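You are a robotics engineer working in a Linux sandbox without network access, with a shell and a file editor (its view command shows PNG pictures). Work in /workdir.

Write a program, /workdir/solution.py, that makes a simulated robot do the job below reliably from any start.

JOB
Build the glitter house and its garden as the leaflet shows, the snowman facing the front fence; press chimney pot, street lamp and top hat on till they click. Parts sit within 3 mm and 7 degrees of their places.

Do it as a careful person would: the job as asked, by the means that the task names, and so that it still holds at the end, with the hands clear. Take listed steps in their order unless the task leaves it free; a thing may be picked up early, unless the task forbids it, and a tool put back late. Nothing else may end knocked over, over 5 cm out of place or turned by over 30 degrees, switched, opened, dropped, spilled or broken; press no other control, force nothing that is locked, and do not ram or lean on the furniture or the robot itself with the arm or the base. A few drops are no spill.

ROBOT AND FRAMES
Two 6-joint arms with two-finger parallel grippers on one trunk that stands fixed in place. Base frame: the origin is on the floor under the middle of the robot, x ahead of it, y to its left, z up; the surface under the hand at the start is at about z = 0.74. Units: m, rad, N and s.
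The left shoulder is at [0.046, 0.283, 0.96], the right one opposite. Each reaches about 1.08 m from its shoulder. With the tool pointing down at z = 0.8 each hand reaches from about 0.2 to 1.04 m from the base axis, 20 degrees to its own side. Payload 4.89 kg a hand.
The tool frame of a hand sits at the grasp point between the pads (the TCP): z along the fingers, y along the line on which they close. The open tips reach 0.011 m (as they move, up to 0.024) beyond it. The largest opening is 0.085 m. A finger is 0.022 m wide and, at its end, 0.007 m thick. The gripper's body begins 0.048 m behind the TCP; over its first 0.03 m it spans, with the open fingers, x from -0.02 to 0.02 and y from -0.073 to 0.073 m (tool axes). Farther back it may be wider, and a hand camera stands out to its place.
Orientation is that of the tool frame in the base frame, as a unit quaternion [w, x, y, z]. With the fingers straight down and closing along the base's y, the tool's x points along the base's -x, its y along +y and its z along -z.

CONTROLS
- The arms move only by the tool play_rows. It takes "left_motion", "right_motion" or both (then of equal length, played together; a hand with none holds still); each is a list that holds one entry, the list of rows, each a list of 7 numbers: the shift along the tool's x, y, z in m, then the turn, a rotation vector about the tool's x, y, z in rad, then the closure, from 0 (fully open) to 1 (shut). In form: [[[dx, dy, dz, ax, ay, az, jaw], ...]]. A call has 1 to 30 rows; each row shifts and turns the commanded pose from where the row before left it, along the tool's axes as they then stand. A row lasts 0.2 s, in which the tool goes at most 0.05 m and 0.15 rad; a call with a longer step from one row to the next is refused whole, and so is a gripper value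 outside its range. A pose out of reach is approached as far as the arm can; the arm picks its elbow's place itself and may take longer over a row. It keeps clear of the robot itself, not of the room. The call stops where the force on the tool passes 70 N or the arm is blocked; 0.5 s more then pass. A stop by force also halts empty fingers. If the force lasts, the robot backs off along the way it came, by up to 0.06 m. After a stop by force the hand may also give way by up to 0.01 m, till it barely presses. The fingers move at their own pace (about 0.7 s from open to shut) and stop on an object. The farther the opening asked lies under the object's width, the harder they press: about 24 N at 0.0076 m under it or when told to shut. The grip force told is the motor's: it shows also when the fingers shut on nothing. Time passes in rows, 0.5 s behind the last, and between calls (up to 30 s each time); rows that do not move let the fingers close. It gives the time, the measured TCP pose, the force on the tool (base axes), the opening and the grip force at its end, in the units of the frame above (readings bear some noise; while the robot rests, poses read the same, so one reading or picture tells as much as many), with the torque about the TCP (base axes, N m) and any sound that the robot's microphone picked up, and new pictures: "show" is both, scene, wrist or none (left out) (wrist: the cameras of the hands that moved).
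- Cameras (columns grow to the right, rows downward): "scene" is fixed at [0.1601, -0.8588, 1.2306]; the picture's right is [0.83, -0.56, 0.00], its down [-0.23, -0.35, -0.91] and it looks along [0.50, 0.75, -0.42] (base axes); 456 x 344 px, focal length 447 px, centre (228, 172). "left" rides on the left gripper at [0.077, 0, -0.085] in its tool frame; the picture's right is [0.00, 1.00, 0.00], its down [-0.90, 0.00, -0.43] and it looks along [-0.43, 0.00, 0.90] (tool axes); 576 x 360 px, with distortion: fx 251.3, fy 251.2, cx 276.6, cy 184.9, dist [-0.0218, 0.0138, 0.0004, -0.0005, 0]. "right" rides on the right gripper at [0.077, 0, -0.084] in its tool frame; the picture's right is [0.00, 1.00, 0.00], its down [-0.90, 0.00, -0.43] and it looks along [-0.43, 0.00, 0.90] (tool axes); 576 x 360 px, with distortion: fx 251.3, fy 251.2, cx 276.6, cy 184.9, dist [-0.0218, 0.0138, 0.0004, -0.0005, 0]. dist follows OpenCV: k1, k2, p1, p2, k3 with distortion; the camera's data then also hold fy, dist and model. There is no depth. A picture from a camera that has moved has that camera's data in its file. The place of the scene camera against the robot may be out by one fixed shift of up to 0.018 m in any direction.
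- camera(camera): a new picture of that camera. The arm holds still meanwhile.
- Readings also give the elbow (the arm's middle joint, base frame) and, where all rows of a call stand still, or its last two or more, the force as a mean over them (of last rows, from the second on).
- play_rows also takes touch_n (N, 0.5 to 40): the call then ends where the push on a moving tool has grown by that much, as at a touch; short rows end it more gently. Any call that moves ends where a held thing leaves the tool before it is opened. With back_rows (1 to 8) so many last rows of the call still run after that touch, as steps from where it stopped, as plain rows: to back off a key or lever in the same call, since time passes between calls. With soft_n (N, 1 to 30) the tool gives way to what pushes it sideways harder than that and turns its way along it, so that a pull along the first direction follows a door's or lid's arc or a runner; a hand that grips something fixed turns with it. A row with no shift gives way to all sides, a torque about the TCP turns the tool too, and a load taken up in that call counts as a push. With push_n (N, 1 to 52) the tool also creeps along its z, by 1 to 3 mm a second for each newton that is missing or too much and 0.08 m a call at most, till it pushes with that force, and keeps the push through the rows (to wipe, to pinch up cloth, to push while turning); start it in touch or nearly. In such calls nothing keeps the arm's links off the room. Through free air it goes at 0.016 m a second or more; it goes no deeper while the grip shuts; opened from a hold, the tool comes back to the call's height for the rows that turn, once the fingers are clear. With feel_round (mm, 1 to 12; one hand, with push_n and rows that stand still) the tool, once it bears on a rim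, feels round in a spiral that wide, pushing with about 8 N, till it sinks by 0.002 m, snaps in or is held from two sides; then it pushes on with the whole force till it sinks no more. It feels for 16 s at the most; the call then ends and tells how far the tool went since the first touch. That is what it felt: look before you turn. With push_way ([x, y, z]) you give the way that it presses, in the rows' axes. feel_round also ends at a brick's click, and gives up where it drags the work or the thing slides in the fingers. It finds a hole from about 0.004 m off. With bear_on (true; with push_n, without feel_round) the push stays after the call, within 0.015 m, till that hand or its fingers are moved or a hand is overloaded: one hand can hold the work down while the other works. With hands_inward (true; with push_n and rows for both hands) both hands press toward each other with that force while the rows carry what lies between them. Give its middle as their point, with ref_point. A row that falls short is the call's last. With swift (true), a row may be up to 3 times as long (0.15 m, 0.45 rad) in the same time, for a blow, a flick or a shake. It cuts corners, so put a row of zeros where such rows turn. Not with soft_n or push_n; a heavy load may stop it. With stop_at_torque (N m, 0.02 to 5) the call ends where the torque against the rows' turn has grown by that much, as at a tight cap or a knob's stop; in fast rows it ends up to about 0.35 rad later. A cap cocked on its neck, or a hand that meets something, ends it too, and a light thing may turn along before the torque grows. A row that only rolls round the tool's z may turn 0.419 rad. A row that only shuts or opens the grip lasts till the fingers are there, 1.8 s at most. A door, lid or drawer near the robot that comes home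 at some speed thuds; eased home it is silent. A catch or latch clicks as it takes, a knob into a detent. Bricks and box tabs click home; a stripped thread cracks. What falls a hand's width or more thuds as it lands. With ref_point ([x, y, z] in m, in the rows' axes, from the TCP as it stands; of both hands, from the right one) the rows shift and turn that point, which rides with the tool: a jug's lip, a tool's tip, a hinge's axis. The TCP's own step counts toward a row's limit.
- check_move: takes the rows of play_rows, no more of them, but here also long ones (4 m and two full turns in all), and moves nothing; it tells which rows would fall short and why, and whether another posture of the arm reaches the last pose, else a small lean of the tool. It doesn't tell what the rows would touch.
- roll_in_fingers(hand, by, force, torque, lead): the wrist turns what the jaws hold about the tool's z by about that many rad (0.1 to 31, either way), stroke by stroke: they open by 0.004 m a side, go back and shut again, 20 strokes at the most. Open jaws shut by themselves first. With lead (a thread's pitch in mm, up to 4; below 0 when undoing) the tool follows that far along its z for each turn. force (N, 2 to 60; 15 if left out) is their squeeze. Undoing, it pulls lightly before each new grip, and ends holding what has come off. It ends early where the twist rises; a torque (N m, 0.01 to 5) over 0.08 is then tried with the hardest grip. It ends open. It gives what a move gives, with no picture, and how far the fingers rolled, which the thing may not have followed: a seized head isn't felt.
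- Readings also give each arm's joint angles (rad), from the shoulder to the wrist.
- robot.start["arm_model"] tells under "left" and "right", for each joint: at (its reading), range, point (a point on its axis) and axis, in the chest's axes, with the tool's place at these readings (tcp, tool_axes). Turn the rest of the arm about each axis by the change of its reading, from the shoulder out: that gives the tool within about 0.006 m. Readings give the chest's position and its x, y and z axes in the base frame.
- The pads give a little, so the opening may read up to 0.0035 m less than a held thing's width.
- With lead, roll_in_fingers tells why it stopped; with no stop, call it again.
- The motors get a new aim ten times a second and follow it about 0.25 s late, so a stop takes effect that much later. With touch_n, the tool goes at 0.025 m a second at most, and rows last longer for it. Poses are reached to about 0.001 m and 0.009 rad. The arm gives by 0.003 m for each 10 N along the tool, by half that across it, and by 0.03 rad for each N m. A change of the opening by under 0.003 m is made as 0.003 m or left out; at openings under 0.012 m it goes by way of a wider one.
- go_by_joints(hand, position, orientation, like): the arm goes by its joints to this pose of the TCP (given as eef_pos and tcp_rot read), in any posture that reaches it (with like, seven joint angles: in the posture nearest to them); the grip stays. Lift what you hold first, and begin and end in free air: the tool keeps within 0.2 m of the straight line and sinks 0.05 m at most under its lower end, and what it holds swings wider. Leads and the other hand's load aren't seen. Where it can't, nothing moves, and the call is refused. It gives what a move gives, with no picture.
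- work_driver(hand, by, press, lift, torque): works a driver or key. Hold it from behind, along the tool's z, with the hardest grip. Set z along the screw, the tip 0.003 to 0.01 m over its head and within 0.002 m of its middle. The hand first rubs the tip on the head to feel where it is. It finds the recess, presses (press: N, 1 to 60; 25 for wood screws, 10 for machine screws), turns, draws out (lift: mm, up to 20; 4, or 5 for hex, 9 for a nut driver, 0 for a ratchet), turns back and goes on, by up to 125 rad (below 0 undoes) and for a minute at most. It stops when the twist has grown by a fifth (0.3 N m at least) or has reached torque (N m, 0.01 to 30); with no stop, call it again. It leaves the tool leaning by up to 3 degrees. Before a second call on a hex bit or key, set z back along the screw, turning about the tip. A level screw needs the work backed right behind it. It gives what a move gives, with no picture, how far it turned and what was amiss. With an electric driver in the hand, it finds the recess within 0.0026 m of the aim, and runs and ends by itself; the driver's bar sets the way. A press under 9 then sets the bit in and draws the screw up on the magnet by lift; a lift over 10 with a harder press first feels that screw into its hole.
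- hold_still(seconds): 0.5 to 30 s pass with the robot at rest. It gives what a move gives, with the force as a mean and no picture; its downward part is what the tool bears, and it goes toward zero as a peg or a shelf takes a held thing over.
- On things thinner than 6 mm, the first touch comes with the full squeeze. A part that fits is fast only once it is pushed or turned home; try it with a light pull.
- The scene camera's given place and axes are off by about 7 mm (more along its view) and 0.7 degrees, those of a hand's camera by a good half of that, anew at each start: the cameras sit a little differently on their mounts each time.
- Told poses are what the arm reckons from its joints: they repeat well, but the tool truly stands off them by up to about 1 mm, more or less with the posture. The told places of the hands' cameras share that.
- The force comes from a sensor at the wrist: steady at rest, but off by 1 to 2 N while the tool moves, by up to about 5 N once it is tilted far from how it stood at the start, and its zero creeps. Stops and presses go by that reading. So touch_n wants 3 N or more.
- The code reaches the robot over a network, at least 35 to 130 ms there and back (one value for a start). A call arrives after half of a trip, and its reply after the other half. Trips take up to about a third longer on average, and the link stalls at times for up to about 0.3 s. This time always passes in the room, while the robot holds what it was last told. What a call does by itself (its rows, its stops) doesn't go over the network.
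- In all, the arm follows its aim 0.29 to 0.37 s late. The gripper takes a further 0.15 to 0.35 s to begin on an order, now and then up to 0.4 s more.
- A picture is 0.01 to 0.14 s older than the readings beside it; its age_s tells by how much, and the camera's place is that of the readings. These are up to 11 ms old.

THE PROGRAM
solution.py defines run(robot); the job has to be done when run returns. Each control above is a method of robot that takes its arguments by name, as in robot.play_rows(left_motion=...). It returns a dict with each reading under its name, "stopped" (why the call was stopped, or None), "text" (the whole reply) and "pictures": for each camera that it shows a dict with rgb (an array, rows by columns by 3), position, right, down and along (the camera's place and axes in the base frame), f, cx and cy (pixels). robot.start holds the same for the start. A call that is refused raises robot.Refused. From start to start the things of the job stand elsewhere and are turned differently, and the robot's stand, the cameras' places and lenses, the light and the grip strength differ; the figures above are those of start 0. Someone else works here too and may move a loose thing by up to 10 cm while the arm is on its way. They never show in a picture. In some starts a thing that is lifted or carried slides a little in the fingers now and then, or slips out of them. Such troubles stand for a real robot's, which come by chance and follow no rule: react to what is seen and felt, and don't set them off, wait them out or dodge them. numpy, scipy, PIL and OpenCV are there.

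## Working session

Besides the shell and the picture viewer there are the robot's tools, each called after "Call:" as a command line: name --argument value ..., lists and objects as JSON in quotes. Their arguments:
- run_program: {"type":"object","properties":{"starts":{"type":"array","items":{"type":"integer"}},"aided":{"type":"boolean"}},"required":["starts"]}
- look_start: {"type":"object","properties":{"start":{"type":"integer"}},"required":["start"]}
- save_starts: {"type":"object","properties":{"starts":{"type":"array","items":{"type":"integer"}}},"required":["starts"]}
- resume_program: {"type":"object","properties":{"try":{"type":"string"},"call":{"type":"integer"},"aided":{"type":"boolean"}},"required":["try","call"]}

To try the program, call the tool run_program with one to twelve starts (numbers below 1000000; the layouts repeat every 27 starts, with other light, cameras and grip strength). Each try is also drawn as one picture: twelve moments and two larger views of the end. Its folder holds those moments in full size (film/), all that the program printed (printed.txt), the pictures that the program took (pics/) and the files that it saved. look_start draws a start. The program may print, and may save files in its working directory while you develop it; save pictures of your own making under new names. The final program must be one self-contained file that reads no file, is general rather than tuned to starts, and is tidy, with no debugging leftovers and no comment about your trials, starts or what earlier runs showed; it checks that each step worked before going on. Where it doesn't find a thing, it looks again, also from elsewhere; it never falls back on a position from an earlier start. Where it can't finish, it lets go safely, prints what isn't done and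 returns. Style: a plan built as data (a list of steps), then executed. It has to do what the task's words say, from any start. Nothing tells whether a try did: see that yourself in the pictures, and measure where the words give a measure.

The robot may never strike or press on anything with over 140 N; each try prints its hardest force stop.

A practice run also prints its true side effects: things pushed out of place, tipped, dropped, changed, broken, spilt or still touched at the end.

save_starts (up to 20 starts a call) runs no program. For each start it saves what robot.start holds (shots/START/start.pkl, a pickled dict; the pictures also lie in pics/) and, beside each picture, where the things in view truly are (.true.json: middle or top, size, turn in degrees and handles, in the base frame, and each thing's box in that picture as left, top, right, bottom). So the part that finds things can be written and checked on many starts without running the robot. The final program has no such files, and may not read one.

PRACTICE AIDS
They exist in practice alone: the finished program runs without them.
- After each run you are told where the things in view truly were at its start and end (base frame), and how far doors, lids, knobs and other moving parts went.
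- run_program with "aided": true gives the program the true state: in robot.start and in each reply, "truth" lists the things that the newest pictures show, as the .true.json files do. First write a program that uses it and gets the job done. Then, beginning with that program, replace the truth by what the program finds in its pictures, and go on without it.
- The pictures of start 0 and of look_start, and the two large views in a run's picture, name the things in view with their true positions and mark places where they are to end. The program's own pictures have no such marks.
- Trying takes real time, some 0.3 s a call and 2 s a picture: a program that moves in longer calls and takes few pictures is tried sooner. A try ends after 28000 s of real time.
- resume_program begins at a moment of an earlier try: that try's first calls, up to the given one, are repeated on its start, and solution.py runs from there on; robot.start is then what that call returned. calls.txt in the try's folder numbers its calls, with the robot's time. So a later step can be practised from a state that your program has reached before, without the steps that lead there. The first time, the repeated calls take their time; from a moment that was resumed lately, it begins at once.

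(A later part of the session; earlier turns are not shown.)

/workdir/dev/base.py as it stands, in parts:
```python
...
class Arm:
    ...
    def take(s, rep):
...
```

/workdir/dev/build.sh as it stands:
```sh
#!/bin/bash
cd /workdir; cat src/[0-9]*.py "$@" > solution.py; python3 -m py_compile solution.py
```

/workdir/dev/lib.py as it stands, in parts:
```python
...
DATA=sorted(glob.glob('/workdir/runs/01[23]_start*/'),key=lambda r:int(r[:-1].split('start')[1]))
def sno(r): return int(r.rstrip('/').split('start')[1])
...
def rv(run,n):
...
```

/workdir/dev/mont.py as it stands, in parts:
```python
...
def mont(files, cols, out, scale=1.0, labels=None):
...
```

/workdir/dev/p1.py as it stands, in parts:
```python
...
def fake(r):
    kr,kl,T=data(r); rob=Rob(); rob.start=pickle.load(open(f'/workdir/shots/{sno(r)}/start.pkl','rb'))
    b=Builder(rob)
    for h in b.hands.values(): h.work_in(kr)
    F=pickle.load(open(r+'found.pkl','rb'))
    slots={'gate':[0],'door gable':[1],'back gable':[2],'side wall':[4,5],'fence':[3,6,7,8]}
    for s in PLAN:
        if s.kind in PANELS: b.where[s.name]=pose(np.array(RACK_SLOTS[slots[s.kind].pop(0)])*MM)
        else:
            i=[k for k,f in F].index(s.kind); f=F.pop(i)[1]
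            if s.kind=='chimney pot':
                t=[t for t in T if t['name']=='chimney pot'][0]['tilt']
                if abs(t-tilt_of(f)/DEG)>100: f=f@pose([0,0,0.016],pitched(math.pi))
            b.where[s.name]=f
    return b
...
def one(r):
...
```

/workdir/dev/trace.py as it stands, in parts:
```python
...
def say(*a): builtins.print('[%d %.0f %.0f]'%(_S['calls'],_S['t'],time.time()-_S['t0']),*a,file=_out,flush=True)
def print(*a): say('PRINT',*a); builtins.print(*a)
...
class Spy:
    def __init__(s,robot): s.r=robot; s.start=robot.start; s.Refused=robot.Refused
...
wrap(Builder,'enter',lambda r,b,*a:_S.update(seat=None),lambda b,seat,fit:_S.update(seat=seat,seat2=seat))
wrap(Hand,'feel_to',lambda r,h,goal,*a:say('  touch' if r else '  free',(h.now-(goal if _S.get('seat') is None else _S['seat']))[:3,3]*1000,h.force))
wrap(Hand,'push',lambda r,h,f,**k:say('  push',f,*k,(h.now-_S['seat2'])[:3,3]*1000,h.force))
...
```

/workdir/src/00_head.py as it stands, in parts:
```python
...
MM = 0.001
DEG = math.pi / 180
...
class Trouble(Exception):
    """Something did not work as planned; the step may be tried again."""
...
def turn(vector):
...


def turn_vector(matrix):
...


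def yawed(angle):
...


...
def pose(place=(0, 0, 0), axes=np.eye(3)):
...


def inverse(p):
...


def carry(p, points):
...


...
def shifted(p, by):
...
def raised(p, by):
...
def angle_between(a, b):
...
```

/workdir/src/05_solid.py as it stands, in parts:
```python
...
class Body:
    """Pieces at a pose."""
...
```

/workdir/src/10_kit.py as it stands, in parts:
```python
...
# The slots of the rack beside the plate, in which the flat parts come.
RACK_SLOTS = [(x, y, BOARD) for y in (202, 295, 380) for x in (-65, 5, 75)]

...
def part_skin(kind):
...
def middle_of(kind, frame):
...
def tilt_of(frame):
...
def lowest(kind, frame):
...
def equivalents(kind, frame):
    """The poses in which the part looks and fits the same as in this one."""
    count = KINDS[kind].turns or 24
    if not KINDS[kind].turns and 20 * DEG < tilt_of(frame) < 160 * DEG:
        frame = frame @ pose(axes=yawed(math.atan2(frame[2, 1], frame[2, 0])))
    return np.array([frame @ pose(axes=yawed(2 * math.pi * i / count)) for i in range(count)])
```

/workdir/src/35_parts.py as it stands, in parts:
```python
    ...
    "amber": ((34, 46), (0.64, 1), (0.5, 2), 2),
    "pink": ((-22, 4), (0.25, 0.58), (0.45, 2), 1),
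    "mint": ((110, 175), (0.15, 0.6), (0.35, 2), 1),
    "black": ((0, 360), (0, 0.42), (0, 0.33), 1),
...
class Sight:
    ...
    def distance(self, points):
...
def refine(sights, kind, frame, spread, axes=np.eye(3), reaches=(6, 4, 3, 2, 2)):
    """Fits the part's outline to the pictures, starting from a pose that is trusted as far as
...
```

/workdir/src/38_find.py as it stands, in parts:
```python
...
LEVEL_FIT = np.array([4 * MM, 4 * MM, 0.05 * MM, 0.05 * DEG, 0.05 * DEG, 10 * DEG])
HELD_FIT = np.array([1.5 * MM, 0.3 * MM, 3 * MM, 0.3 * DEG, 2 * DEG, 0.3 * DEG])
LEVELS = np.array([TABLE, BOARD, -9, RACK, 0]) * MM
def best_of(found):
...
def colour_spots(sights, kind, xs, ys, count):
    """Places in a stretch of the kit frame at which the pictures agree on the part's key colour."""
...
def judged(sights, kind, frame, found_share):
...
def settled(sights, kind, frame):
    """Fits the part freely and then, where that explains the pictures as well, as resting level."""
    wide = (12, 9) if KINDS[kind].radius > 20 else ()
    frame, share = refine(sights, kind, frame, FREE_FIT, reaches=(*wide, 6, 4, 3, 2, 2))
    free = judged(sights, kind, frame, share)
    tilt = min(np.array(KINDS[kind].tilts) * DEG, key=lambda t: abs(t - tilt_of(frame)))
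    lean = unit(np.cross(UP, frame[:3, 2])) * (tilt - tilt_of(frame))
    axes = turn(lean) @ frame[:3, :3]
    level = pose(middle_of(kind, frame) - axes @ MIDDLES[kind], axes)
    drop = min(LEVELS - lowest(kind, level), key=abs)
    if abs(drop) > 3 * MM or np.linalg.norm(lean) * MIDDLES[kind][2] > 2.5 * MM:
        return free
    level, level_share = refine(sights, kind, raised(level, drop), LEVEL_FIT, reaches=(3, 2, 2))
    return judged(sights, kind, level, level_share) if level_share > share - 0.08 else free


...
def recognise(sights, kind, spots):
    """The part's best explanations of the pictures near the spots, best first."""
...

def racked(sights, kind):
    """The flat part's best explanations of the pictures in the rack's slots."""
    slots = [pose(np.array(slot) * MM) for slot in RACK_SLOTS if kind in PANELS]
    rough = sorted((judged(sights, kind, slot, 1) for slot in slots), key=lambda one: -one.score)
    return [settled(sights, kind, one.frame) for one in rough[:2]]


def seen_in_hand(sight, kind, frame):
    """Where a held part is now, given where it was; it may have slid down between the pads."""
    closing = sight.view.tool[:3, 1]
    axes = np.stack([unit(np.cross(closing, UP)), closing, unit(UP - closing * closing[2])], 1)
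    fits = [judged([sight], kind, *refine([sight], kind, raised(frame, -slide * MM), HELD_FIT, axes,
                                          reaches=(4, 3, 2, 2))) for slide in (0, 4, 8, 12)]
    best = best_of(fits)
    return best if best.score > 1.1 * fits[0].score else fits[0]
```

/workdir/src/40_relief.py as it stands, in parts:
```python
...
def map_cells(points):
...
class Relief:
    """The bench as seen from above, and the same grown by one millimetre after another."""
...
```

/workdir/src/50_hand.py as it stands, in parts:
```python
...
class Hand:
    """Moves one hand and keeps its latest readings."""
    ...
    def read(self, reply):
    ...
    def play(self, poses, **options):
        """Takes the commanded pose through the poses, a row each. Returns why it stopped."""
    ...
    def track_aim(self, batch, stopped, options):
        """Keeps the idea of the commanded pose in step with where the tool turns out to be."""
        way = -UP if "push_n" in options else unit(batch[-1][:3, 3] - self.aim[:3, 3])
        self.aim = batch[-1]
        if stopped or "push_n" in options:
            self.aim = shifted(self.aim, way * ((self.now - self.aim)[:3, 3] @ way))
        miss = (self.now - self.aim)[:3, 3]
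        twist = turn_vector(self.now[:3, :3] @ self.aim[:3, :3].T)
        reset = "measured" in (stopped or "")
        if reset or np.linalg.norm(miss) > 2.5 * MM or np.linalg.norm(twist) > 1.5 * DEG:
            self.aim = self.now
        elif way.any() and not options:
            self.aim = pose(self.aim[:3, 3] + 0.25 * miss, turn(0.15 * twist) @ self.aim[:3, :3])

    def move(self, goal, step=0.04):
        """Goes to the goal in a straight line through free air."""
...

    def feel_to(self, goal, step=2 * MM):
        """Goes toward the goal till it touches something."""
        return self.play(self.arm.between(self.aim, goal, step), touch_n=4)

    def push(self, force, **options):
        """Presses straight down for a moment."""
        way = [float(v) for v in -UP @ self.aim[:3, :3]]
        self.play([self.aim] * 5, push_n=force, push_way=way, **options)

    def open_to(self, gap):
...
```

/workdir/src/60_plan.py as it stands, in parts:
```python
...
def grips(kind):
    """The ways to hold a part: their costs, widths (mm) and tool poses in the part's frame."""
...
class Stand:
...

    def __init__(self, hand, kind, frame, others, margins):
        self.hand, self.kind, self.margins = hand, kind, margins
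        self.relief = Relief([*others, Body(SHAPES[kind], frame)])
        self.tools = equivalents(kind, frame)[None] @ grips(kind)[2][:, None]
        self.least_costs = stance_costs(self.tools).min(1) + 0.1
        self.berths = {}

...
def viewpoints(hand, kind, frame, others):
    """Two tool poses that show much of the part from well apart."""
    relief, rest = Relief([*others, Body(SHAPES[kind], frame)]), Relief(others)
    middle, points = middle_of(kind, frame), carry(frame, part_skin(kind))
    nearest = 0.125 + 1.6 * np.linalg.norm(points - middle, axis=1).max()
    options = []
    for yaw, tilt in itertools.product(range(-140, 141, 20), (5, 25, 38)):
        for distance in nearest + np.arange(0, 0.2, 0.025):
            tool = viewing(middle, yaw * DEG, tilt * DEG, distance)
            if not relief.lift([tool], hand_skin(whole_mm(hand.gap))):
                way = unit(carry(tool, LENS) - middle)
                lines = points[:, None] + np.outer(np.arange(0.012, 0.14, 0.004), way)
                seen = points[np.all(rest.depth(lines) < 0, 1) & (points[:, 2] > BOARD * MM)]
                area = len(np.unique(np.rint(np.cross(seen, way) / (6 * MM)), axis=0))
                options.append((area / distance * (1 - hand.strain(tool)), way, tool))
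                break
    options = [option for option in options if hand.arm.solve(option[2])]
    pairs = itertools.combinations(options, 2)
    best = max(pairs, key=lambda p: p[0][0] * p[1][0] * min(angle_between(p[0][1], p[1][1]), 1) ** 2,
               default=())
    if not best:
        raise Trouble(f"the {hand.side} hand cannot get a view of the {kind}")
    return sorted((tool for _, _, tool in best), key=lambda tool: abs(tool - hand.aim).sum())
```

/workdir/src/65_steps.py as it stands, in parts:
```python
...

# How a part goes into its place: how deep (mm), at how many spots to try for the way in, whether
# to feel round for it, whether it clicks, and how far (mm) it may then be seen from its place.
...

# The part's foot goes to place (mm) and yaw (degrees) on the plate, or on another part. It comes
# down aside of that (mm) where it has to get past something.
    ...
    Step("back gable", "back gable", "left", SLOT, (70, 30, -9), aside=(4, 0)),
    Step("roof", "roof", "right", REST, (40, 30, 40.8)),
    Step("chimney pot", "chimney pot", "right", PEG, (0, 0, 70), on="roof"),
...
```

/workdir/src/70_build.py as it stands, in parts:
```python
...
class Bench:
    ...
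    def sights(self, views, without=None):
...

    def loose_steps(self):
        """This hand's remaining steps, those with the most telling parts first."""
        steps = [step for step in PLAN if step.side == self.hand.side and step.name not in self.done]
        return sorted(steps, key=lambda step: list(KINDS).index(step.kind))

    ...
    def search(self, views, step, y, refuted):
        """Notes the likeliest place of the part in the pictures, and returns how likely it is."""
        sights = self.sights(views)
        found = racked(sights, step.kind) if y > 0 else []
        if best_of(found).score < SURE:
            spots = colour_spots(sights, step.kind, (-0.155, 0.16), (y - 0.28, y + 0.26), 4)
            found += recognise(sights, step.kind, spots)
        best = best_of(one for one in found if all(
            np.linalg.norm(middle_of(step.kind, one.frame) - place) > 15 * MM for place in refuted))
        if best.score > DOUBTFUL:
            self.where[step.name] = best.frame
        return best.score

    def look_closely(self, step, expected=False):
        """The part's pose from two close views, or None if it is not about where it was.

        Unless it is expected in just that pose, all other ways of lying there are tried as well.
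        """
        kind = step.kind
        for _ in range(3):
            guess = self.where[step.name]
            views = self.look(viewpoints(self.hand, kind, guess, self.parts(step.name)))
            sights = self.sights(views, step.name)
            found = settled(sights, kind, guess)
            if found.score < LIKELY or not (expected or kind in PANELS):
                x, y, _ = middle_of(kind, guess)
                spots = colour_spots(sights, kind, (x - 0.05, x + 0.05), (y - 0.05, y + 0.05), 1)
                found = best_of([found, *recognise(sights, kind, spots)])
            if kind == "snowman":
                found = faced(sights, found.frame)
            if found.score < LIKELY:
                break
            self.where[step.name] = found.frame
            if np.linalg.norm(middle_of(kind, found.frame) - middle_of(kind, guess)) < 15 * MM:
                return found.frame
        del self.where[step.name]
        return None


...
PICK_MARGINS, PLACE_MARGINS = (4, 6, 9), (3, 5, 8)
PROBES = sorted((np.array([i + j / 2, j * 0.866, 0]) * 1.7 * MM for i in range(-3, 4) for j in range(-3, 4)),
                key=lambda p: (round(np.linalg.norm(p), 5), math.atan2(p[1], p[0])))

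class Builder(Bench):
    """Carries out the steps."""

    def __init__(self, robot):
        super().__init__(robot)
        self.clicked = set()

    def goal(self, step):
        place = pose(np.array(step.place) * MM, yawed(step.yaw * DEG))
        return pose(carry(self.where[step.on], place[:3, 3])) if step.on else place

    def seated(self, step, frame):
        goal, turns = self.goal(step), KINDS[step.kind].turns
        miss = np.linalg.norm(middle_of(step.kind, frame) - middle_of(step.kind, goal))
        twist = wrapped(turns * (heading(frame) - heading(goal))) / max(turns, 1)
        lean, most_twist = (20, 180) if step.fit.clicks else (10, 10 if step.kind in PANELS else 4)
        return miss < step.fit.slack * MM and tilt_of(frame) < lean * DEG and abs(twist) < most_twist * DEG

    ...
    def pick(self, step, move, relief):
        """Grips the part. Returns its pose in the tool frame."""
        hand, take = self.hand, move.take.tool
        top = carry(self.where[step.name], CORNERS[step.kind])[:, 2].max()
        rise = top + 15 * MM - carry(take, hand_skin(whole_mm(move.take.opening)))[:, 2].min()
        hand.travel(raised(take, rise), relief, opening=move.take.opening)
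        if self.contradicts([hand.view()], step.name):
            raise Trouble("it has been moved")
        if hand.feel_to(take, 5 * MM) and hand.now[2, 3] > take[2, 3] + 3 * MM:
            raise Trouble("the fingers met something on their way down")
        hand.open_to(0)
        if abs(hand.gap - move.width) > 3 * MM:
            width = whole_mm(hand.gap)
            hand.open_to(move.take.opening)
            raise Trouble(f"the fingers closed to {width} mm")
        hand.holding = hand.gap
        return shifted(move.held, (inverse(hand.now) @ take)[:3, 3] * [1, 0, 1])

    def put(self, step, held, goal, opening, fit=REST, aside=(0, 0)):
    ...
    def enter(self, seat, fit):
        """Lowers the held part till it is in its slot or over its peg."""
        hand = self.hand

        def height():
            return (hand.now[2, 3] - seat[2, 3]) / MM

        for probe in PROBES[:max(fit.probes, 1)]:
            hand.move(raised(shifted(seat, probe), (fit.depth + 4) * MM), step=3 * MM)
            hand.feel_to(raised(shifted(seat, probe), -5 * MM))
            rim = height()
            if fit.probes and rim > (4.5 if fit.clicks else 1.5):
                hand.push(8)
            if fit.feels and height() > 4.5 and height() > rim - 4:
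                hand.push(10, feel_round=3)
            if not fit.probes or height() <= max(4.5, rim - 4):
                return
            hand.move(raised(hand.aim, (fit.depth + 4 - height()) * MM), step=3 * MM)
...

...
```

```bash
cd /workdir && cat > dev/ed.py <<'EOF'
def sub(f,a,b,n=1):
    f=f if f.startswith('/') else [x for x in __import__('glob').glob('/workdir/src/'+f+'*')][0]
    s=open(f).read(); assert a in s,(f,a); open(f,'w').write(s.replace(a,b) if n==0 else s.replace(a,b,n))
def between(f,a,b,new):
    f=f if f.startswith('/') else [x for x in __import__('glob').glob('/workdir/src/'+f+'*')][0]
    s=open(f).read(); i=s.index(a); j=s.index(b,i) if b else len(s); open(f,'w').write(s[:i]+new+s[j:])
EOF
cd dev && python3 - <<'EOF'
from ed import *
sub('35','"pink": ((-22, 4), (0.25, 0.58), (0.45, 2), 1)','"pink": ((-28, 4), (0.17, 0.58), (0.45, 2), 1)')
sub('35','"mint": ((110, 175), (0.15, 0.6), (0.35, 2), 1)','"mint": ((95, 175), (0.15, 0.6), (0.35, 2), 1)')
sub('38','''    wide = (12, 9) if KINDS[kind].radius > 20 else ()
''','''    wide = (12, 9) if kind == "roof" else ()
''')
sub('38','''HELD_FIT =''','''SLOT_FIT = np.r_[MM, MM, 0.05 * MM, np.full(3, 0.05 * DEG)]
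HELD_FIT =''')
between('38','def racked(','def seen_in_hand','''def in_slot(sights, kind, slot):
    """How well the pictures show the flat part standing in the slot, and where exactly."""
    return judged(sights, kind, *refine(sights, kind, slot, SLOT_FIT, reaches=(3, 2, 2)))


def overlaps(kind, frame, parts):
    inner = middle_of(kind, frame) + 0.6 * (carry(frame, part_skin(kind)) - middle_of(kind, frame))
    inside = [piece.distance(carry(inverse(part.frame), inner)) < 2 * MM
              for part in parts for piece in part.pieces]
    return np.mean(np.any(inside or [[False]], 0)) > 0.3


''')
sub('10','''RACK_SLOTS = [(x, y, BOARD) for y in (202, 295, 380) for x in (-65, 5, 75)]''','''RACK_SLOTS = [pose(np.array([x, y, BOARD]) * MM) for y in (202, 295, 380) for x in (-65, 5, 75)]''')
sub('/workdir/dev/p1.py','pose(np.array(RACK_SLOTS[slots[s.kind].pop(0)])*MM)','RACK_SLOTS[slots[s.kind].pop(0)]')
sub('60','min(angle_between(p[0][1], p[1][1]), 1) ** 2','angle_between(p[0][1], p[1][1]) ** 2')
sub('50','''    def push(self, force''','''    def lift_off(self):
        """Lifts the held part clear, giving way where it sticks in a slot."""
        top = self.now[2, 3] + 12 * MM
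        for give in ({}, {"soft_n": 1.5}, {"soft_n": 1.5}):
            if give:
                self.play([self.aim] * 6, **give)
            if not self.feel_to(raised(self.aim, top - self.aim[2, 3]), **give):
                return
        raise Trouble("it is stuck")

    def push(self, force''')
sub('50','''    def feel_to(self, goal, step=2 * MM):
        """Goes toward the goal till it touches something."""
        return self.play(self.arm.between(self.aim, goal, step), touch_n=4)''','''    def feel_to(self, goal, step=2 * MM, **options):
        """Goes toward the goal till it touches something. Returns whether it did."""
        return bool(self.play(self.arm.between(self.aim, goal, step), touch_n=4, **options))''')
sub('50','''reset = "measured" in (stopped or "")''','''reset = "soft_n" in options or "measured" in (stopped or "")''')
between('65','# How a part goes','# The part\'s foot','''# How a part goes into its place: how deep (mm), the spots at which to try for the way in, whether
# to feel round for it, whether it clicks, and how far (mm) it may then be seen from its place.
Fit = namedtuple("Fit", "depth probes feels clicks slack")
ROUND_ABOUT = sorted(((1.7 * (i + j / 2), 1.47 * j) for i in range(-3, 4) for j in range(-3, 4)),
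                     key=lambda p: (round(math.hypot(*p), 1), math.atan2(*p)))
SLOT = Fit(9, [(0, 0), (1.5, 1.5), (-1.5, -1.5)], True, False, 4.5)
PEG = Fit(8, ROUND_ABOUT[:19], False, True, 4.5)
RIDGE = Fit(8, [(x, 0) for x in (0, 1.3, -1.3, 2.6, -2.6, 3.9, -3.9)], False, False, 3)
REST = Fit(4, [], False, False, 0)

''')
sub('65','"right", REST,','"right", RIDGE,')
between('70','PROBES = sorted','\n\nclass Builder','')
sub('70','''        for probe in PROBES[:max(fit.probes, 1)]:
''','''        for probe in np.array([(x, y, 0) for x, y in fit.probes or [(0, 0)]]) * MM:
''')
sub('70','''            if fit.probes and rim > (4.5 if fit.clicks else 1.5):''','''            if fit.feels and rim > 1.5:''')
sub('70','''        found = racked(sights, step.kind) if y > 0 else []
        if best_of(found).score < SURE:
            spots = colour_spots(sights, step.kind, (-0.155, 0.16), (y - 0.28, y + 0.26), 4)
            found += recognise(sights, step.kind, spots)
        best = best_of(one for one in found if all(
            np.linalg.norm(middle_of(step.kind, one.frame) - place) > 15 * MM for place in refuted))
''','''
        def likeliest(found):
            return best_of(one for one in found if not overlaps(kind, one.frame, self.parts()) and all(
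                np.linalg.norm(middle_of(kind, one.frame) - place) > 15 * MM for place in refuted))

        best = likeliest(in_slot(sights, kind, slot) for slot in self.slots(step))
        if best.score < SURE:
            spots = colour_spots(sights, kind, (-0.155, 0.16), (y - 0.28, y + 0.26), 4)
            best = likeliest([best, *recognise(sights, kind, spots)])
''')
sub('70','''        sights = self.sights(views)

''','''        sights, kind = self.sights(views), step.kind

''')
sub('70','''    def loose_steps(self):''','''    def goal(self, step):
        place = pose(np.array(step.place) * MM, yawed(step.yaw * DEG))
        return pose(carry(self.where[step.on], place[:3, 3])) if step.on else place

    def slots(self, step):
        """The slots in which a flat part may be standing."""
        return RACK_SLOTS + [self.goal(step)] if step.kind in PANELS else []

    def loose_steps(self):''')
between('70','''    def goal(self, step):
        place = pose(np.array(step.place) * MM, yawed(step.yaw * DEG))
        return pose(carry(self.where[step.on], place[:3, 3])) if step.on else place

    def seated''','    def seated','')
sub('70','''            if kind == "snowman":
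''','''            near = [slot for slot in self.slots(step) if abs(slot - guess)[:3, 3].max() < 10 * MM]
            slotted = best_of(in_slot(sights, kind, slot) for slot in near)
            if slotted.score > 0.75 * found.score:
                found = slotted
            if kind == "snowman":
''')
sub('70','''        hand.holding = hand.gap
        return shifted(move.held, (inverse(hand.now) @ take)[:3, 3] * [1, 0, 1])
''','''        hand.holding, miss = hand.gap, inverse(hand.now) @ take
        try:
            hand.lift_off()
        except Trouble:
            hand.open_to(move.take.opening)
            raise
        return pose(miss[:3, 3] * [1, 0, 1], turn(turn_vector(miss[:3, :3]) * [0, 1, 0])) @ move.held
''')
sub('60','''    def __init__(self, hand, kind, frame, others, margins):
        self.hand, self.kind, self.margins = hand, kind, margins
        self.relief = Relief([*others, Body(SHAPES[kind], frame)])
        self.tools = equivalents(kind, frame)[None] @ grips(kind)[2][:, None]
''','''    def __init__(self, hand, kind, frame, others, margins):
        self.hand, self.kind, self.margins = hand, kind, margins
        self.relief = Relief([*others, Body(SHAPES[kind], frame)])
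        self.tools = equivalents(kind, frame)[None] @ grips(kind)[2][:, None]
''')
sub('10','''    count = KINDS[kind].turns or 24
''','''    count = 1 if kind == "door gable" else KINDS[kind].turns or 24
''')
sub('/workdir/dev/trace.py',"lambda r,h,goal,*a:say('  touch'","lambda r,h,goal,*a,**k:say('  touch'")
EOF
cd .. && dev/build.sh dev/trace.py && cat > dev/p2.py <<'EOF'
from p1 import *
r=[r for r in DATA if str(sno(r))==sys.argv[1]][0]; b=fake(r); name=sys.argv[2]
for s in PLAN:
    if s.name==name: break
    b.where[s.name]=b.goal(s)
rel=Relief(b.parts()); m=middle_of(s.kind,b.where[name]); c=map_cells(m); H=rel.heights[c[0]-110:c[0]+110,c[1]-110:c[1]+110]
im=cv2.applyColorMap((np.clip((H/MM+25)/80,0,1)**0.6*255).astype(np.uint8),cv2.COLORMAP_TURBO)[::-1,::-1].copy(); cv2.imwrite('/workdir/v/r%s_%s.png'%(sys.argv[1],name[:3]),im)
print(sys.argv[1:],m*1000,tilt_of(b.where[name])/DEG,lowest(s.kind,b.where[name])*1000)
EOF
cd dev; export OMP_NUM_THREADS=1 OPENBLAS_NUM_THREADS=1; rm -f ../v/r*.png; python3 p2.py 4 "top hat"; python3 p2.py 8 "left tree"; python3 p2.py 11 "chimney pot"; python3 p2.py 11 "street lamp";  python3 p2.py 16 "street lamp"; python3 p2.py 20 "top hat"; python3 p2.py 22 "top hat"; python3 p2.py 9 "top hat"; python3 -c "
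from mont import *; import glob
f=sorted(glob.glob('/workdir/v/r*.png')); mont(f,4,'/workdir/v/a.png',1.2,[x[11:-4] for x in f])"
```

```text
['4', 'top hat'] [ 133.272 -158.356  -12.092] 105.00000125108745 -21.999956479499115
['8', 'left tree'] [ -24.988 -269.556    0.062] 108.00006648228481 -13.002165854361161
['11', 'chimney pot'] [ 102.774 -458.475  -16.109] 91.60443484704741 -24.628293629780575
['11', 'street lamp'] [ 124.357 -324.978  -12.974] 88.99985684193557 -22.001088081346357
['16', 'street lamp'] [  92.966 -430.864   -6.129] 89.92654594336473 -15.59180291077298
['20', 'top hat'] [  56.397 -443.162  -14.   ] 179.9999660202379 -22.000063581007232
['22', 'top hat'] [ 138.577 -157.952  -12.091] 105.00000211415073 -22.00000302821668
['9', 'top hat'] [ -38.15  -462.404  -14.724] 102.23040178649516 -25.060310845353442
```

View /workdir/v/a.png

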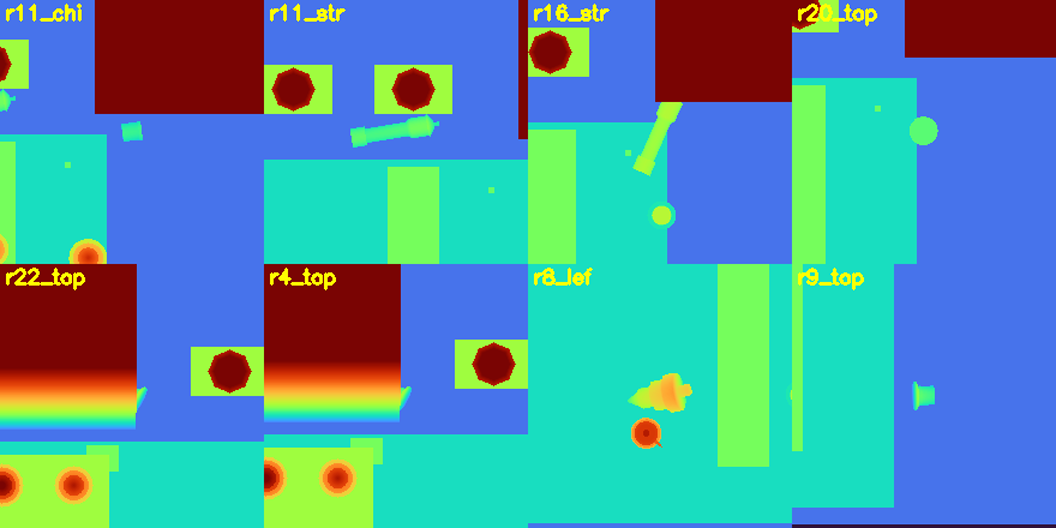

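Call:
run_program --starts '[10,1,0,3]' --aided true

```text
start 10: the program crashed; ended at 49 s after 23 calls; force stops 0; side effects: none; picture: runs/016_start10/film.png
truly, at the start (base frame, m): side wall middle [0.636, 0.355, 0.778], turned -90.0 degrees; side wall middle [0.566, 0.355, 0.778], turned -90.0 degrees; back gable middle [0.636, 0.262, 0.798], turned -90.0 degrees; door gable middle [0.566, 0.262, 0.798], turned -90.0 degrees; garden gate middle [0.496, 0.262, 0.772], turned -90.0 degrees; picket fence middle [0.496, 0.355, 0.769], turned -90.0 degrees; picket fence middle [0.496, 0.44, 0.769], turned -90.0 degrees; picket fence middle [0.566, 0.44, 0.769], turned -90.0 degrees; picket fence middle [0.636, 0.44, 0.769], turned -90.0 degrees; small glitter tree middle [0.438, -0.216, 0.777], turned -57.0 degrees; small glitter tree middle [0.43, -0.278, 0.777], turned -76.0 degrees; tall glitter tree middle [0.637, -0.356, 0.783], turned -96.0 degrees; battery tea light middle [0.452, -0.118, 0.769], turned 177.0 degrees; glitter roof middle [0.608, -0.172, 0.788], turned -90.0 degrees; snowman middle [0.503, -0.244, 0.778], turned -107.0 degrees; chimney pot middle [0.442, -0.374, 0.757], turned -90.0 degrees
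truly, at the end (base frame, m): side wall middle [0.636, 0.355, 0.778], turned -90.0 degrees; side wall middle [0.566, 0.355, 0.778], turned -90.0 degrees; back gable middle [0.636, 0.262, 0.798], turned -90.0 degrees; door gable middle [0.566, 0.262, 0.798], turned -90.0 degrees; garden gate middle [0.496, 0.262, 0.772], turned -90.0 degrees; picket fence middle [0.496, 0.355, 0.769], turned -90.0 degrees; picket fence middle [0.496, 0.44, 0.769], turned -90.0 degrees; picket fence middle [0.566, 0.44, 0.769], turned -90.0 degrees; picket fence middle [0.636, 0.44, 0.769], turned -90.0 degrees; small glitter tree middle [0.438, -0.216, 0.777], turned -57.0 degrees; small glitter tree middle [0.43, -0.278, 0.777], turned -76.0 degrees; tall glitter tree middle [0.637, -0.356, 0.783], turned -96.0 degrees; battery tea light middle [0.452, -0.118, 0.769], turned 177.0 degrees; glitter roof middle [0.608, -0.172, 0.788], turned -90.0 degrees; snowman middle [0.503, -0.244, 0.778], turned -107.0 degrees; chimney pot middle [0.442, -0.374, 0.757], turned -90.0 degrees
Traceback (most recent call last):
  File "solution.py", line 1787, in run
    try: _run(Spy(robot))
         ~~~~^^^^^^^^^^^^
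  File "solution.py", line 1724, in run
    builder.find_plate()
    ~~~~~~~~~~~~~~~~~~^^
  File "solution.py", line 1454, in find_plate
    self.take_stock(ZONES[0 if side == "right" else 2])
    ~~~~~~~~~~~~~~~^^^^^^^^^^^^^^^^^^^^^^^^^^^^^^^^^^^^
  File "solution.py", line 1503, in take_stock
    scores = [self.search(views, step, y, refuted) for step in lost]
              ~~~~~~~~~~~^^^^^^^^^^^^^^^^^^^^^^^^^
  File "solution.py", line 1762, in new
    r=old(*a,**k)
  File "solution.py", line 1520, in search
    best = likeliest([best, *recognise(sights, kind, spots)])
  File "solution.py", line 1514, in likeliest
    return best_of(one for one in found if not overlaps(kind, one.frame, self.parts()) and all(
  File "solution.py", line 837, in best_of
    return max(found, key=lambda one: one.score, default=NOTHING)
  File "solution.py", line 1514, in <genexpr>
    return best_of(one for one in found if not overlaps(kind, one.frame, self.parts()) and all(
                                               ~~~~~~~~^^^^^^^^^^^^^^^^^^^^^^^^^^^^^^^
  File "solution.py", line 933, in overlaps
    inner = middle_of(kind, frame) + 0.6 * (carry(frame, part_skin(kind)) - middle_of(kind, frame))
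            ~~~~~~~~~^^^^^^^^^^^^^
  File "solution.py", line 339, in middle_of
    return carry(frame, MIDDLES[kind])
  File "solution.py", line 63, in carry
    return np.asarray(points, float) @ p[:3, :3].T + p[:3, 3]
                                       ~^^^^^^^^
TypeError: 'NoneType' object is not subscriptable

start 1: the program crashed; ended at 47 s after 23 calls; force stops 0; side effects: none; picture: runs/016_start1/film.png
truly, at the start (base frame, m): side wall middle [0.636, 0.355, 0.778], turned -90.0 degrees; side wall middle [0.566, 0.355, 0.778], turned -90.0 degrees; back gable middle [0.636, 0.262, 0.798], turned -90.0 degrees; door gable middle [0.566, 0.262, 0.798], turned -90.0 degrees; garden gate middle [0.496, 0.262, 0.772], turned -90.0 degrees; picket fence middle [0.496, 0.355, 0.769], turned -90.0 degrees; picket fence middle [0.496, 0.44, 0.769], turned -90.0 degrees; picket fence middle [0.566, 0.44, 0.769], turned -90.0 degrees; picket fence middle [0.636, 0.44, 0.769], turned -90.0 degrees; small glitter tree middle [0.433, -0.303, 0.777], turned -97.0 degrees; small glitter tree middle [0.459, -0.459, 0.754], turned -147.0 degrees; tall glitter tree middle [0.632, -0.333, 0.783], turned -142.0 degrees; battery tea light middle [0.474, -0.154, 0.769], turned -100.0 degrees; glitter roof middle [0.608, -0.172, 0.788], turned -90.0 degrees; snowman middle [0.501, -0.21, 0.778], turned -90.0 degrees; chimney pot middle [0.441, -0.262, 0.757], turned -30.0 degrees
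truly, at the end (base frame, m): side wall middle [0.636, 0.355, 0.778], turned -90.0 degrees; side wall middle [0.566, 0.355, 0.778], turned -90.0 degrees; back gable middle [0.636, 0.262, 0.798], turned -90.0 degrees; door gable middle [0.566, 0.262, 0.798], turned -90.0 degrees; garden gate middle [0.496, 0.262, 0.772], turned -90.0 degrees; picket fence middle [0.496, 0.355, 0.769], turned -90.0 degrees; picket fence middle [0.496, 0.44, 0.769], turned -90.0 degrees; picket fence middle [0.566, 0.44, 0.769], turned -90.0 degrees; picket fence middle [0.636, 0.44, 0.769], turned -90.0 degrees; small glitter tree middle [0.433, -0.303, 0.777], turned -97.0 degrees; small glitter tree middle [0.459, -0.459, 0.754], turned -147.0 degrees; tall glitter tree middle [0.632, -0.333, 0.783], turned -142.0 degrees; battery tea light middle [0.474, -0.154, 0.769], turned -100.0 degrees; glitter roof middle [0.608, -0.172, 0.788], turned -90.0 degrees; snowman middle [0.501, -0.21, 0.778], turned -90.0 degrees; chimney pot middle [0.441, -0.262, 0.757], turned -30.0 degrees
Traceback (most recent call last):
  File "solution.py", line 1787, in run
    try: _run(Spy(robot))
         ~~~~^^^^^^^^^^^^
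  File "solution.py", line 1724, in run
    builder.find_plate()
    ~~~~~~~~~~~~~~~~~~^^
  File "solution.py", line 1454, in find_plate
    self.take_stock(ZONES[0 if side == "right" else 2])
    ~~~~~~~~~~~~~~~^^^^^^^^^^^^^^^^^^^^^^^^^^^^^^^^^^^^
  File "solution.py", line 1503, in take_stock
    scores = [self.search(views, step, y, refuted) for step in lost]
              ~~~~~~~~~~~^^^^^^^^^^^^^^^^^^^^^^^^^
  File "solution.py", line 1762, in new
    r=old(*a,**k)
  File "solution.py", line 1520, in search
    best = likeliest([best, *recognise(sights, kind, spots)])
  File "solution.py", line 1514, in likeliest
    return best_of(one for one in found if not overlaps(kind, one.frame, self.parts()) and all(
  File "solution.py", line 837, in best_of
    return max(found, key=lambda one: one.score, default=NOTHING)
  File "solution.py", line 1514, in <genexpr>
    return best_of(one for one in found if not overlaps(kind, one.frame, self.parts()) and all(
                                               ~~~~~~~~^^^^^^^^^^^^^^^^^^^^^^^^^^^^^^^
  File "solution.py", line 933, in overlaps
    inner = middle_of(kind, frame) + 0.6 * (carry(frame, part_skin(kind)) - middle_of(kind, frame))
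            ~~~~~~~~~^^^^^^^^^^^^^
  File "solution.py", line 339, in middle_of
    return carry(frame, MIDDLES[kind])
  File "solution.py", line 63, in carry
    return np.asarray(points, float) @ p[:3, :3].T + p[:3, 3]
                                       ~^^^^^^^^
TypeError: 'NoneType' object is not subscriptable

start 0: the program crashed; ended at 47 s after 23 calls; force stops 0; side effects: none; picture: runs/016_start0/film.png
truly, at the start (base frame, m): side wall middle [0.736, 0.205, 0.778], turned -90.0 degrees; side wall middle [0.666, 0.205, 0.778], turned -90.0 degrees; back gable middle [0.736, 0.112, 0.798], turned -90.0 degrees; door gable middle [0.666, 0.112, 0.798], turned -90.0 degrees; garden gate middle [0.596, 0.112, 0.772], turned -90.0 degrees; picket fence middle [0.596, 0.205, 0.769], turned -90.0 degrees; picket fence middle [0.596, 0.29, 0.769], turned -90.0 degrees; picket fence middle [0.666, 0.29, 0.769], turned -90.0 degrees; picket fence middle [0.736, 0.29, 0.769], turned -90.0 degrees; small glitter tree middle [0.534, -0.44, 0.777], turned -29.0 degrees; small glitter tree middle [0.733, -0.536, 0.768], turned -26.0 degrees; tall glitter tree middle [0.792, -0.415, 0.767], turned -75.0 degrees; battery tea light middle [0.604, -0.28, 0.769], turned 149.0 degrees; glitter roof middle [0.708, -0.322, 0.788], turned -90.0 degrees; snowman middle [0.601, -0.36, 0.778], turned -90.0 degrees; chimney pot middle [0.773, -0.374, 0.748], turned 173.0 degrees
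truly, at the end (base frame, m): side wall middle [0.736, 0.205, 0.778], turned -90.0 degrees; side wall middle [0.666, 0.205, 0.778], turned -90.0 degrees; back gable middle [0.736, 0.112, 0.798], turned -90.0 degrees; door gable middle [0.666, 0.112, 0.798], turned -90.0 degrees; garden gate middle [0.596, 0.112, 0.772], turned -90.0 degrees; picket fence middle [0.596, 0.205, 0.769], turned -90.0 degrees; picket fence middle [0.596, 0.29, 0.769], turned -90.0 degrees; picket fence middle [0.666, 0.29, 0.769], turned -90.0 degrees; picket fence middle [0.736, 0.29, 0.769], turned -90.0 degrees; small glitter tree middle [0.534, -0.44, 0.777], turned -29.0 degrees; small glitter tree middle [0.733, -0.536, 0.768], turned -26.0 degrees; tall glitter tree middle [0.792, -0.415, 0.767], turned -75.0 degrees; battery tea light middle [0.604, -0.28, 0.769], turned 149.0 degrees; glitter roof middle [0.708, -0.322, 0.788], turned -90.0 degrees; snowman middle [0.601, -0.36, 0.778], turned -90.0 degrees; chimney pot middle [0.773, -0.374, 0.748], turned 173.0 degrees
Traceback (most recent call last):
  File "solution.py", line 1787, in run
    try: _run(Spy(robot))
         ~~~~^^^^^^^^^^^^
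  File "solution.py", line 1724, in run
    builder.find_plate()
    ~~~~~~~~~~~~~~~~~~^^
  File "solution.py", line 1454, in find_plate
    self.take_stock(ZONES[0 if side == "right" else 2])
    ~~~~~~~~~~~~~~~^^^^^^^^^^^^^^^^^^^^^^^^^^^^^^^^^^^^
  File "solution.py", line 1503, in take_stock
    scores = [self.search(views, step, y, refuted) for step in lost]
              ~~~~~~~~~~~^^^^^^^^^^^^^^^^^^^^^^^^^
  File "solution.py", line 1762, in new
    r=old(*a,**k)
  File "solution.py", line 1520, in search
    best = likeliest([best, *recognise(sights, kind, spots)])
  File "solution.py", line 1514, in likeliest
    return best_of(one for one in found if not overlaps(kind, one.frame, self.parts()) and all(
  File "solution.py", line 837, in best_of
    return max(found, key=lambda one: one.score, default=NOTHING)
  File "solution.py", line 1514, in <genexpr>
    return best_of(one for one in found if not overlaps(kind, one.frame, self.parts()) and all(
                                               ~~~~~~~~^^^^^^^^^^^^^^^^^^^^^^^^^^^^^^^
  File "solution.py", line 933, in overlaps
    inner = middle_of(kind, frame) + 0.6 * (carry(frame, part_skin(kind)) - middle_of(kind, frame))
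            ~~~~~~~~~^^^^^^^^^^^^^
  File "solution.py", line 339, in middle_of
    return carry(frame, MIDDLES[kind])
  File "solution.py", line 63, in carry
    return np.asarray(points, float) @ p[:3, :3].T + p[:3, 3]
                                       ~^^^^^^^^
TypeError: 'NoneType' object is not subscriptable

start 3: the program crashed; ended at 46 s after 23 calls; force stops 0; side effects: none; picture: runs/016_start3/film.png
truly, at the start (base frame, m): side wall middle [0.686, 0.255, 0.778], turned -90.0 degrees; side wall middle [0.616, 0.255, 0.778], turned -90.0 degrees; back gable middle [0.686, 0.162, 0.798], turned -90.0 degrees; door gable middle [0.616, 0.162, 0.798], turned -90.0 degrees; garden gate middle [0.546, 0.162, 0.772], turned -90.0 degrees; picket fence middle [0.546, 0.255, 0.769], turned -90.0 degrees; picket fence middle [0.546, 0.34, 0.769], turned -90.0 degrees; picket fence middle [0.616, 0.34, 0.769], turned -90.0 degrees; picket fence middle [0.686, 0.34, 0.769], turned -90.0 degrees; small glitter tree middle [0.488, -0.363, 0.777], turned -31.0 degrees; small glitter tree middle [0.482, -0.262, 0.777], turned -134.0 degrees; tall glitter tree middle [0.706, -0.431, 0.783], turned 59.0 degrees; battery tea light middle [0.557, -0.222, 0.769], turned -123.0 degrees; glitter roof middle [0.658, -0.272, 0.788], turned -90.0 degrees; snowman middle [0.551, -0.31, 0.778], turned -90.0 degrees; chimney pot middle [0.628, -0.519, 0.748], turned 3.0 degrees
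truly, at the end (base frame, m): side wall middle [0.686, 0.255, 0.778], turned -90.0 degrees; side wall middle [0.616, 0.255, 0.778], turned -90.0 degrees; back gable middle [0.686, 0.162, 0.798], turned -90.0 degrees; door gable middle [0.616, 0.162, 0.798], turned -90.0 degrees; garden gate middle [0.546, 0.162, 0.772], turned -90.0 degrees; picket fence middle [0.546, 0.255, 0.769], turned -90.0 degrees; picket fence middle [0.546, 0.34, 0.769], turned -90.0 degrees; picket fence middle [0.616, 0.34, 0.769], turned -90.0 degrees; picket fence middle [0.686, 0.34, 0.769], turned -90.0 degrees; small glitter tree middle [0.488, -0.363, 0.777], turned -31.0 degrees; small glitter tree middle [0.482, -0.262, 0.777], turned -134.0 degrees; tall glitter tree middle [0.706, -0.431, 0.783], turned 59.0 degrees; battery tea light middle [0.557, -0.222, 0.769], turned -123.0 degrees; glitter roof middle [0.658, -0.272, 0.788], turned -90.0 degrees; snowman middle [0.551, -0.31, 0.778], turned -90.0 degrees; chimney pot middle [0.628, -0.519, 0.748], turned 3.0 degrees
Traceback (most recent call last):
  File "solution.py", line 1787, in run
    try: _run(Spy(robot))
         ~~~~^^^^^^^^^^^^
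  File "solution.py", line 1724, in run
    builder.find_plate()
    ~~~~~~~~~~~~~~~~~~^^
  File "solution.py", line 1454, in find_plate
    self.take_stock(ZONES[0 if side == "right" else 2])
    ~~~~~~~~~~~~~~~^^^^^^^^^^^^^^^^^^^^^^^^^^^^^^^^^^^^
  File "solution.py", line 1503, in take_stock
    scores = [self.search(views, step, y, refuted) for step in lost]
              ~~~~~~~~~~~^^^^^^^^^^^^^^^^^^^^^^^^^
  File "solution.py", line 1762, in new
    r=old(*a,**k)
  File "solution.py", line 1520, in search
    best = likeliest([best, *recognise(sights, kind, spots)])
  File "solution.py", line 1514, in likeliest
    return best_of(one for one in found if not overlaps(kind, one.frame, self.parts()) and all(
  File "solution.py", line 837, in best_of
    return max(found, key=lambda one: one.score, default=NOTHING)
  File "solution.py", line 1514, in <genexpr>
    return best_of(one for one in found if not overlaps(kind, one.frame, self.parts()) and all(
                                               ~~~~~~~~^^^^^^^^^^^^^^^^^^^^^^^^^^^^^^^
  File "solution.py", line 933, in overlaps
    inner = middle_of(kind, frame) + 0.6 * (carry(frame, part_skin(kind)) - middle_of(kind, frame))
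            ~~~~~~~~~^^^^^^^^^^^^^
  File "solution.py", line 339, in middle_of
    return carry(frame, MIDDLES[kind])
  File "solution.py", line 63, in carry
    return np.asarray(points, float) @ p[:3, :3].T + p[:3, 3]
                                       ~^^^^^^^^
TypeError: 'NoneType' object is not subscriptable
```

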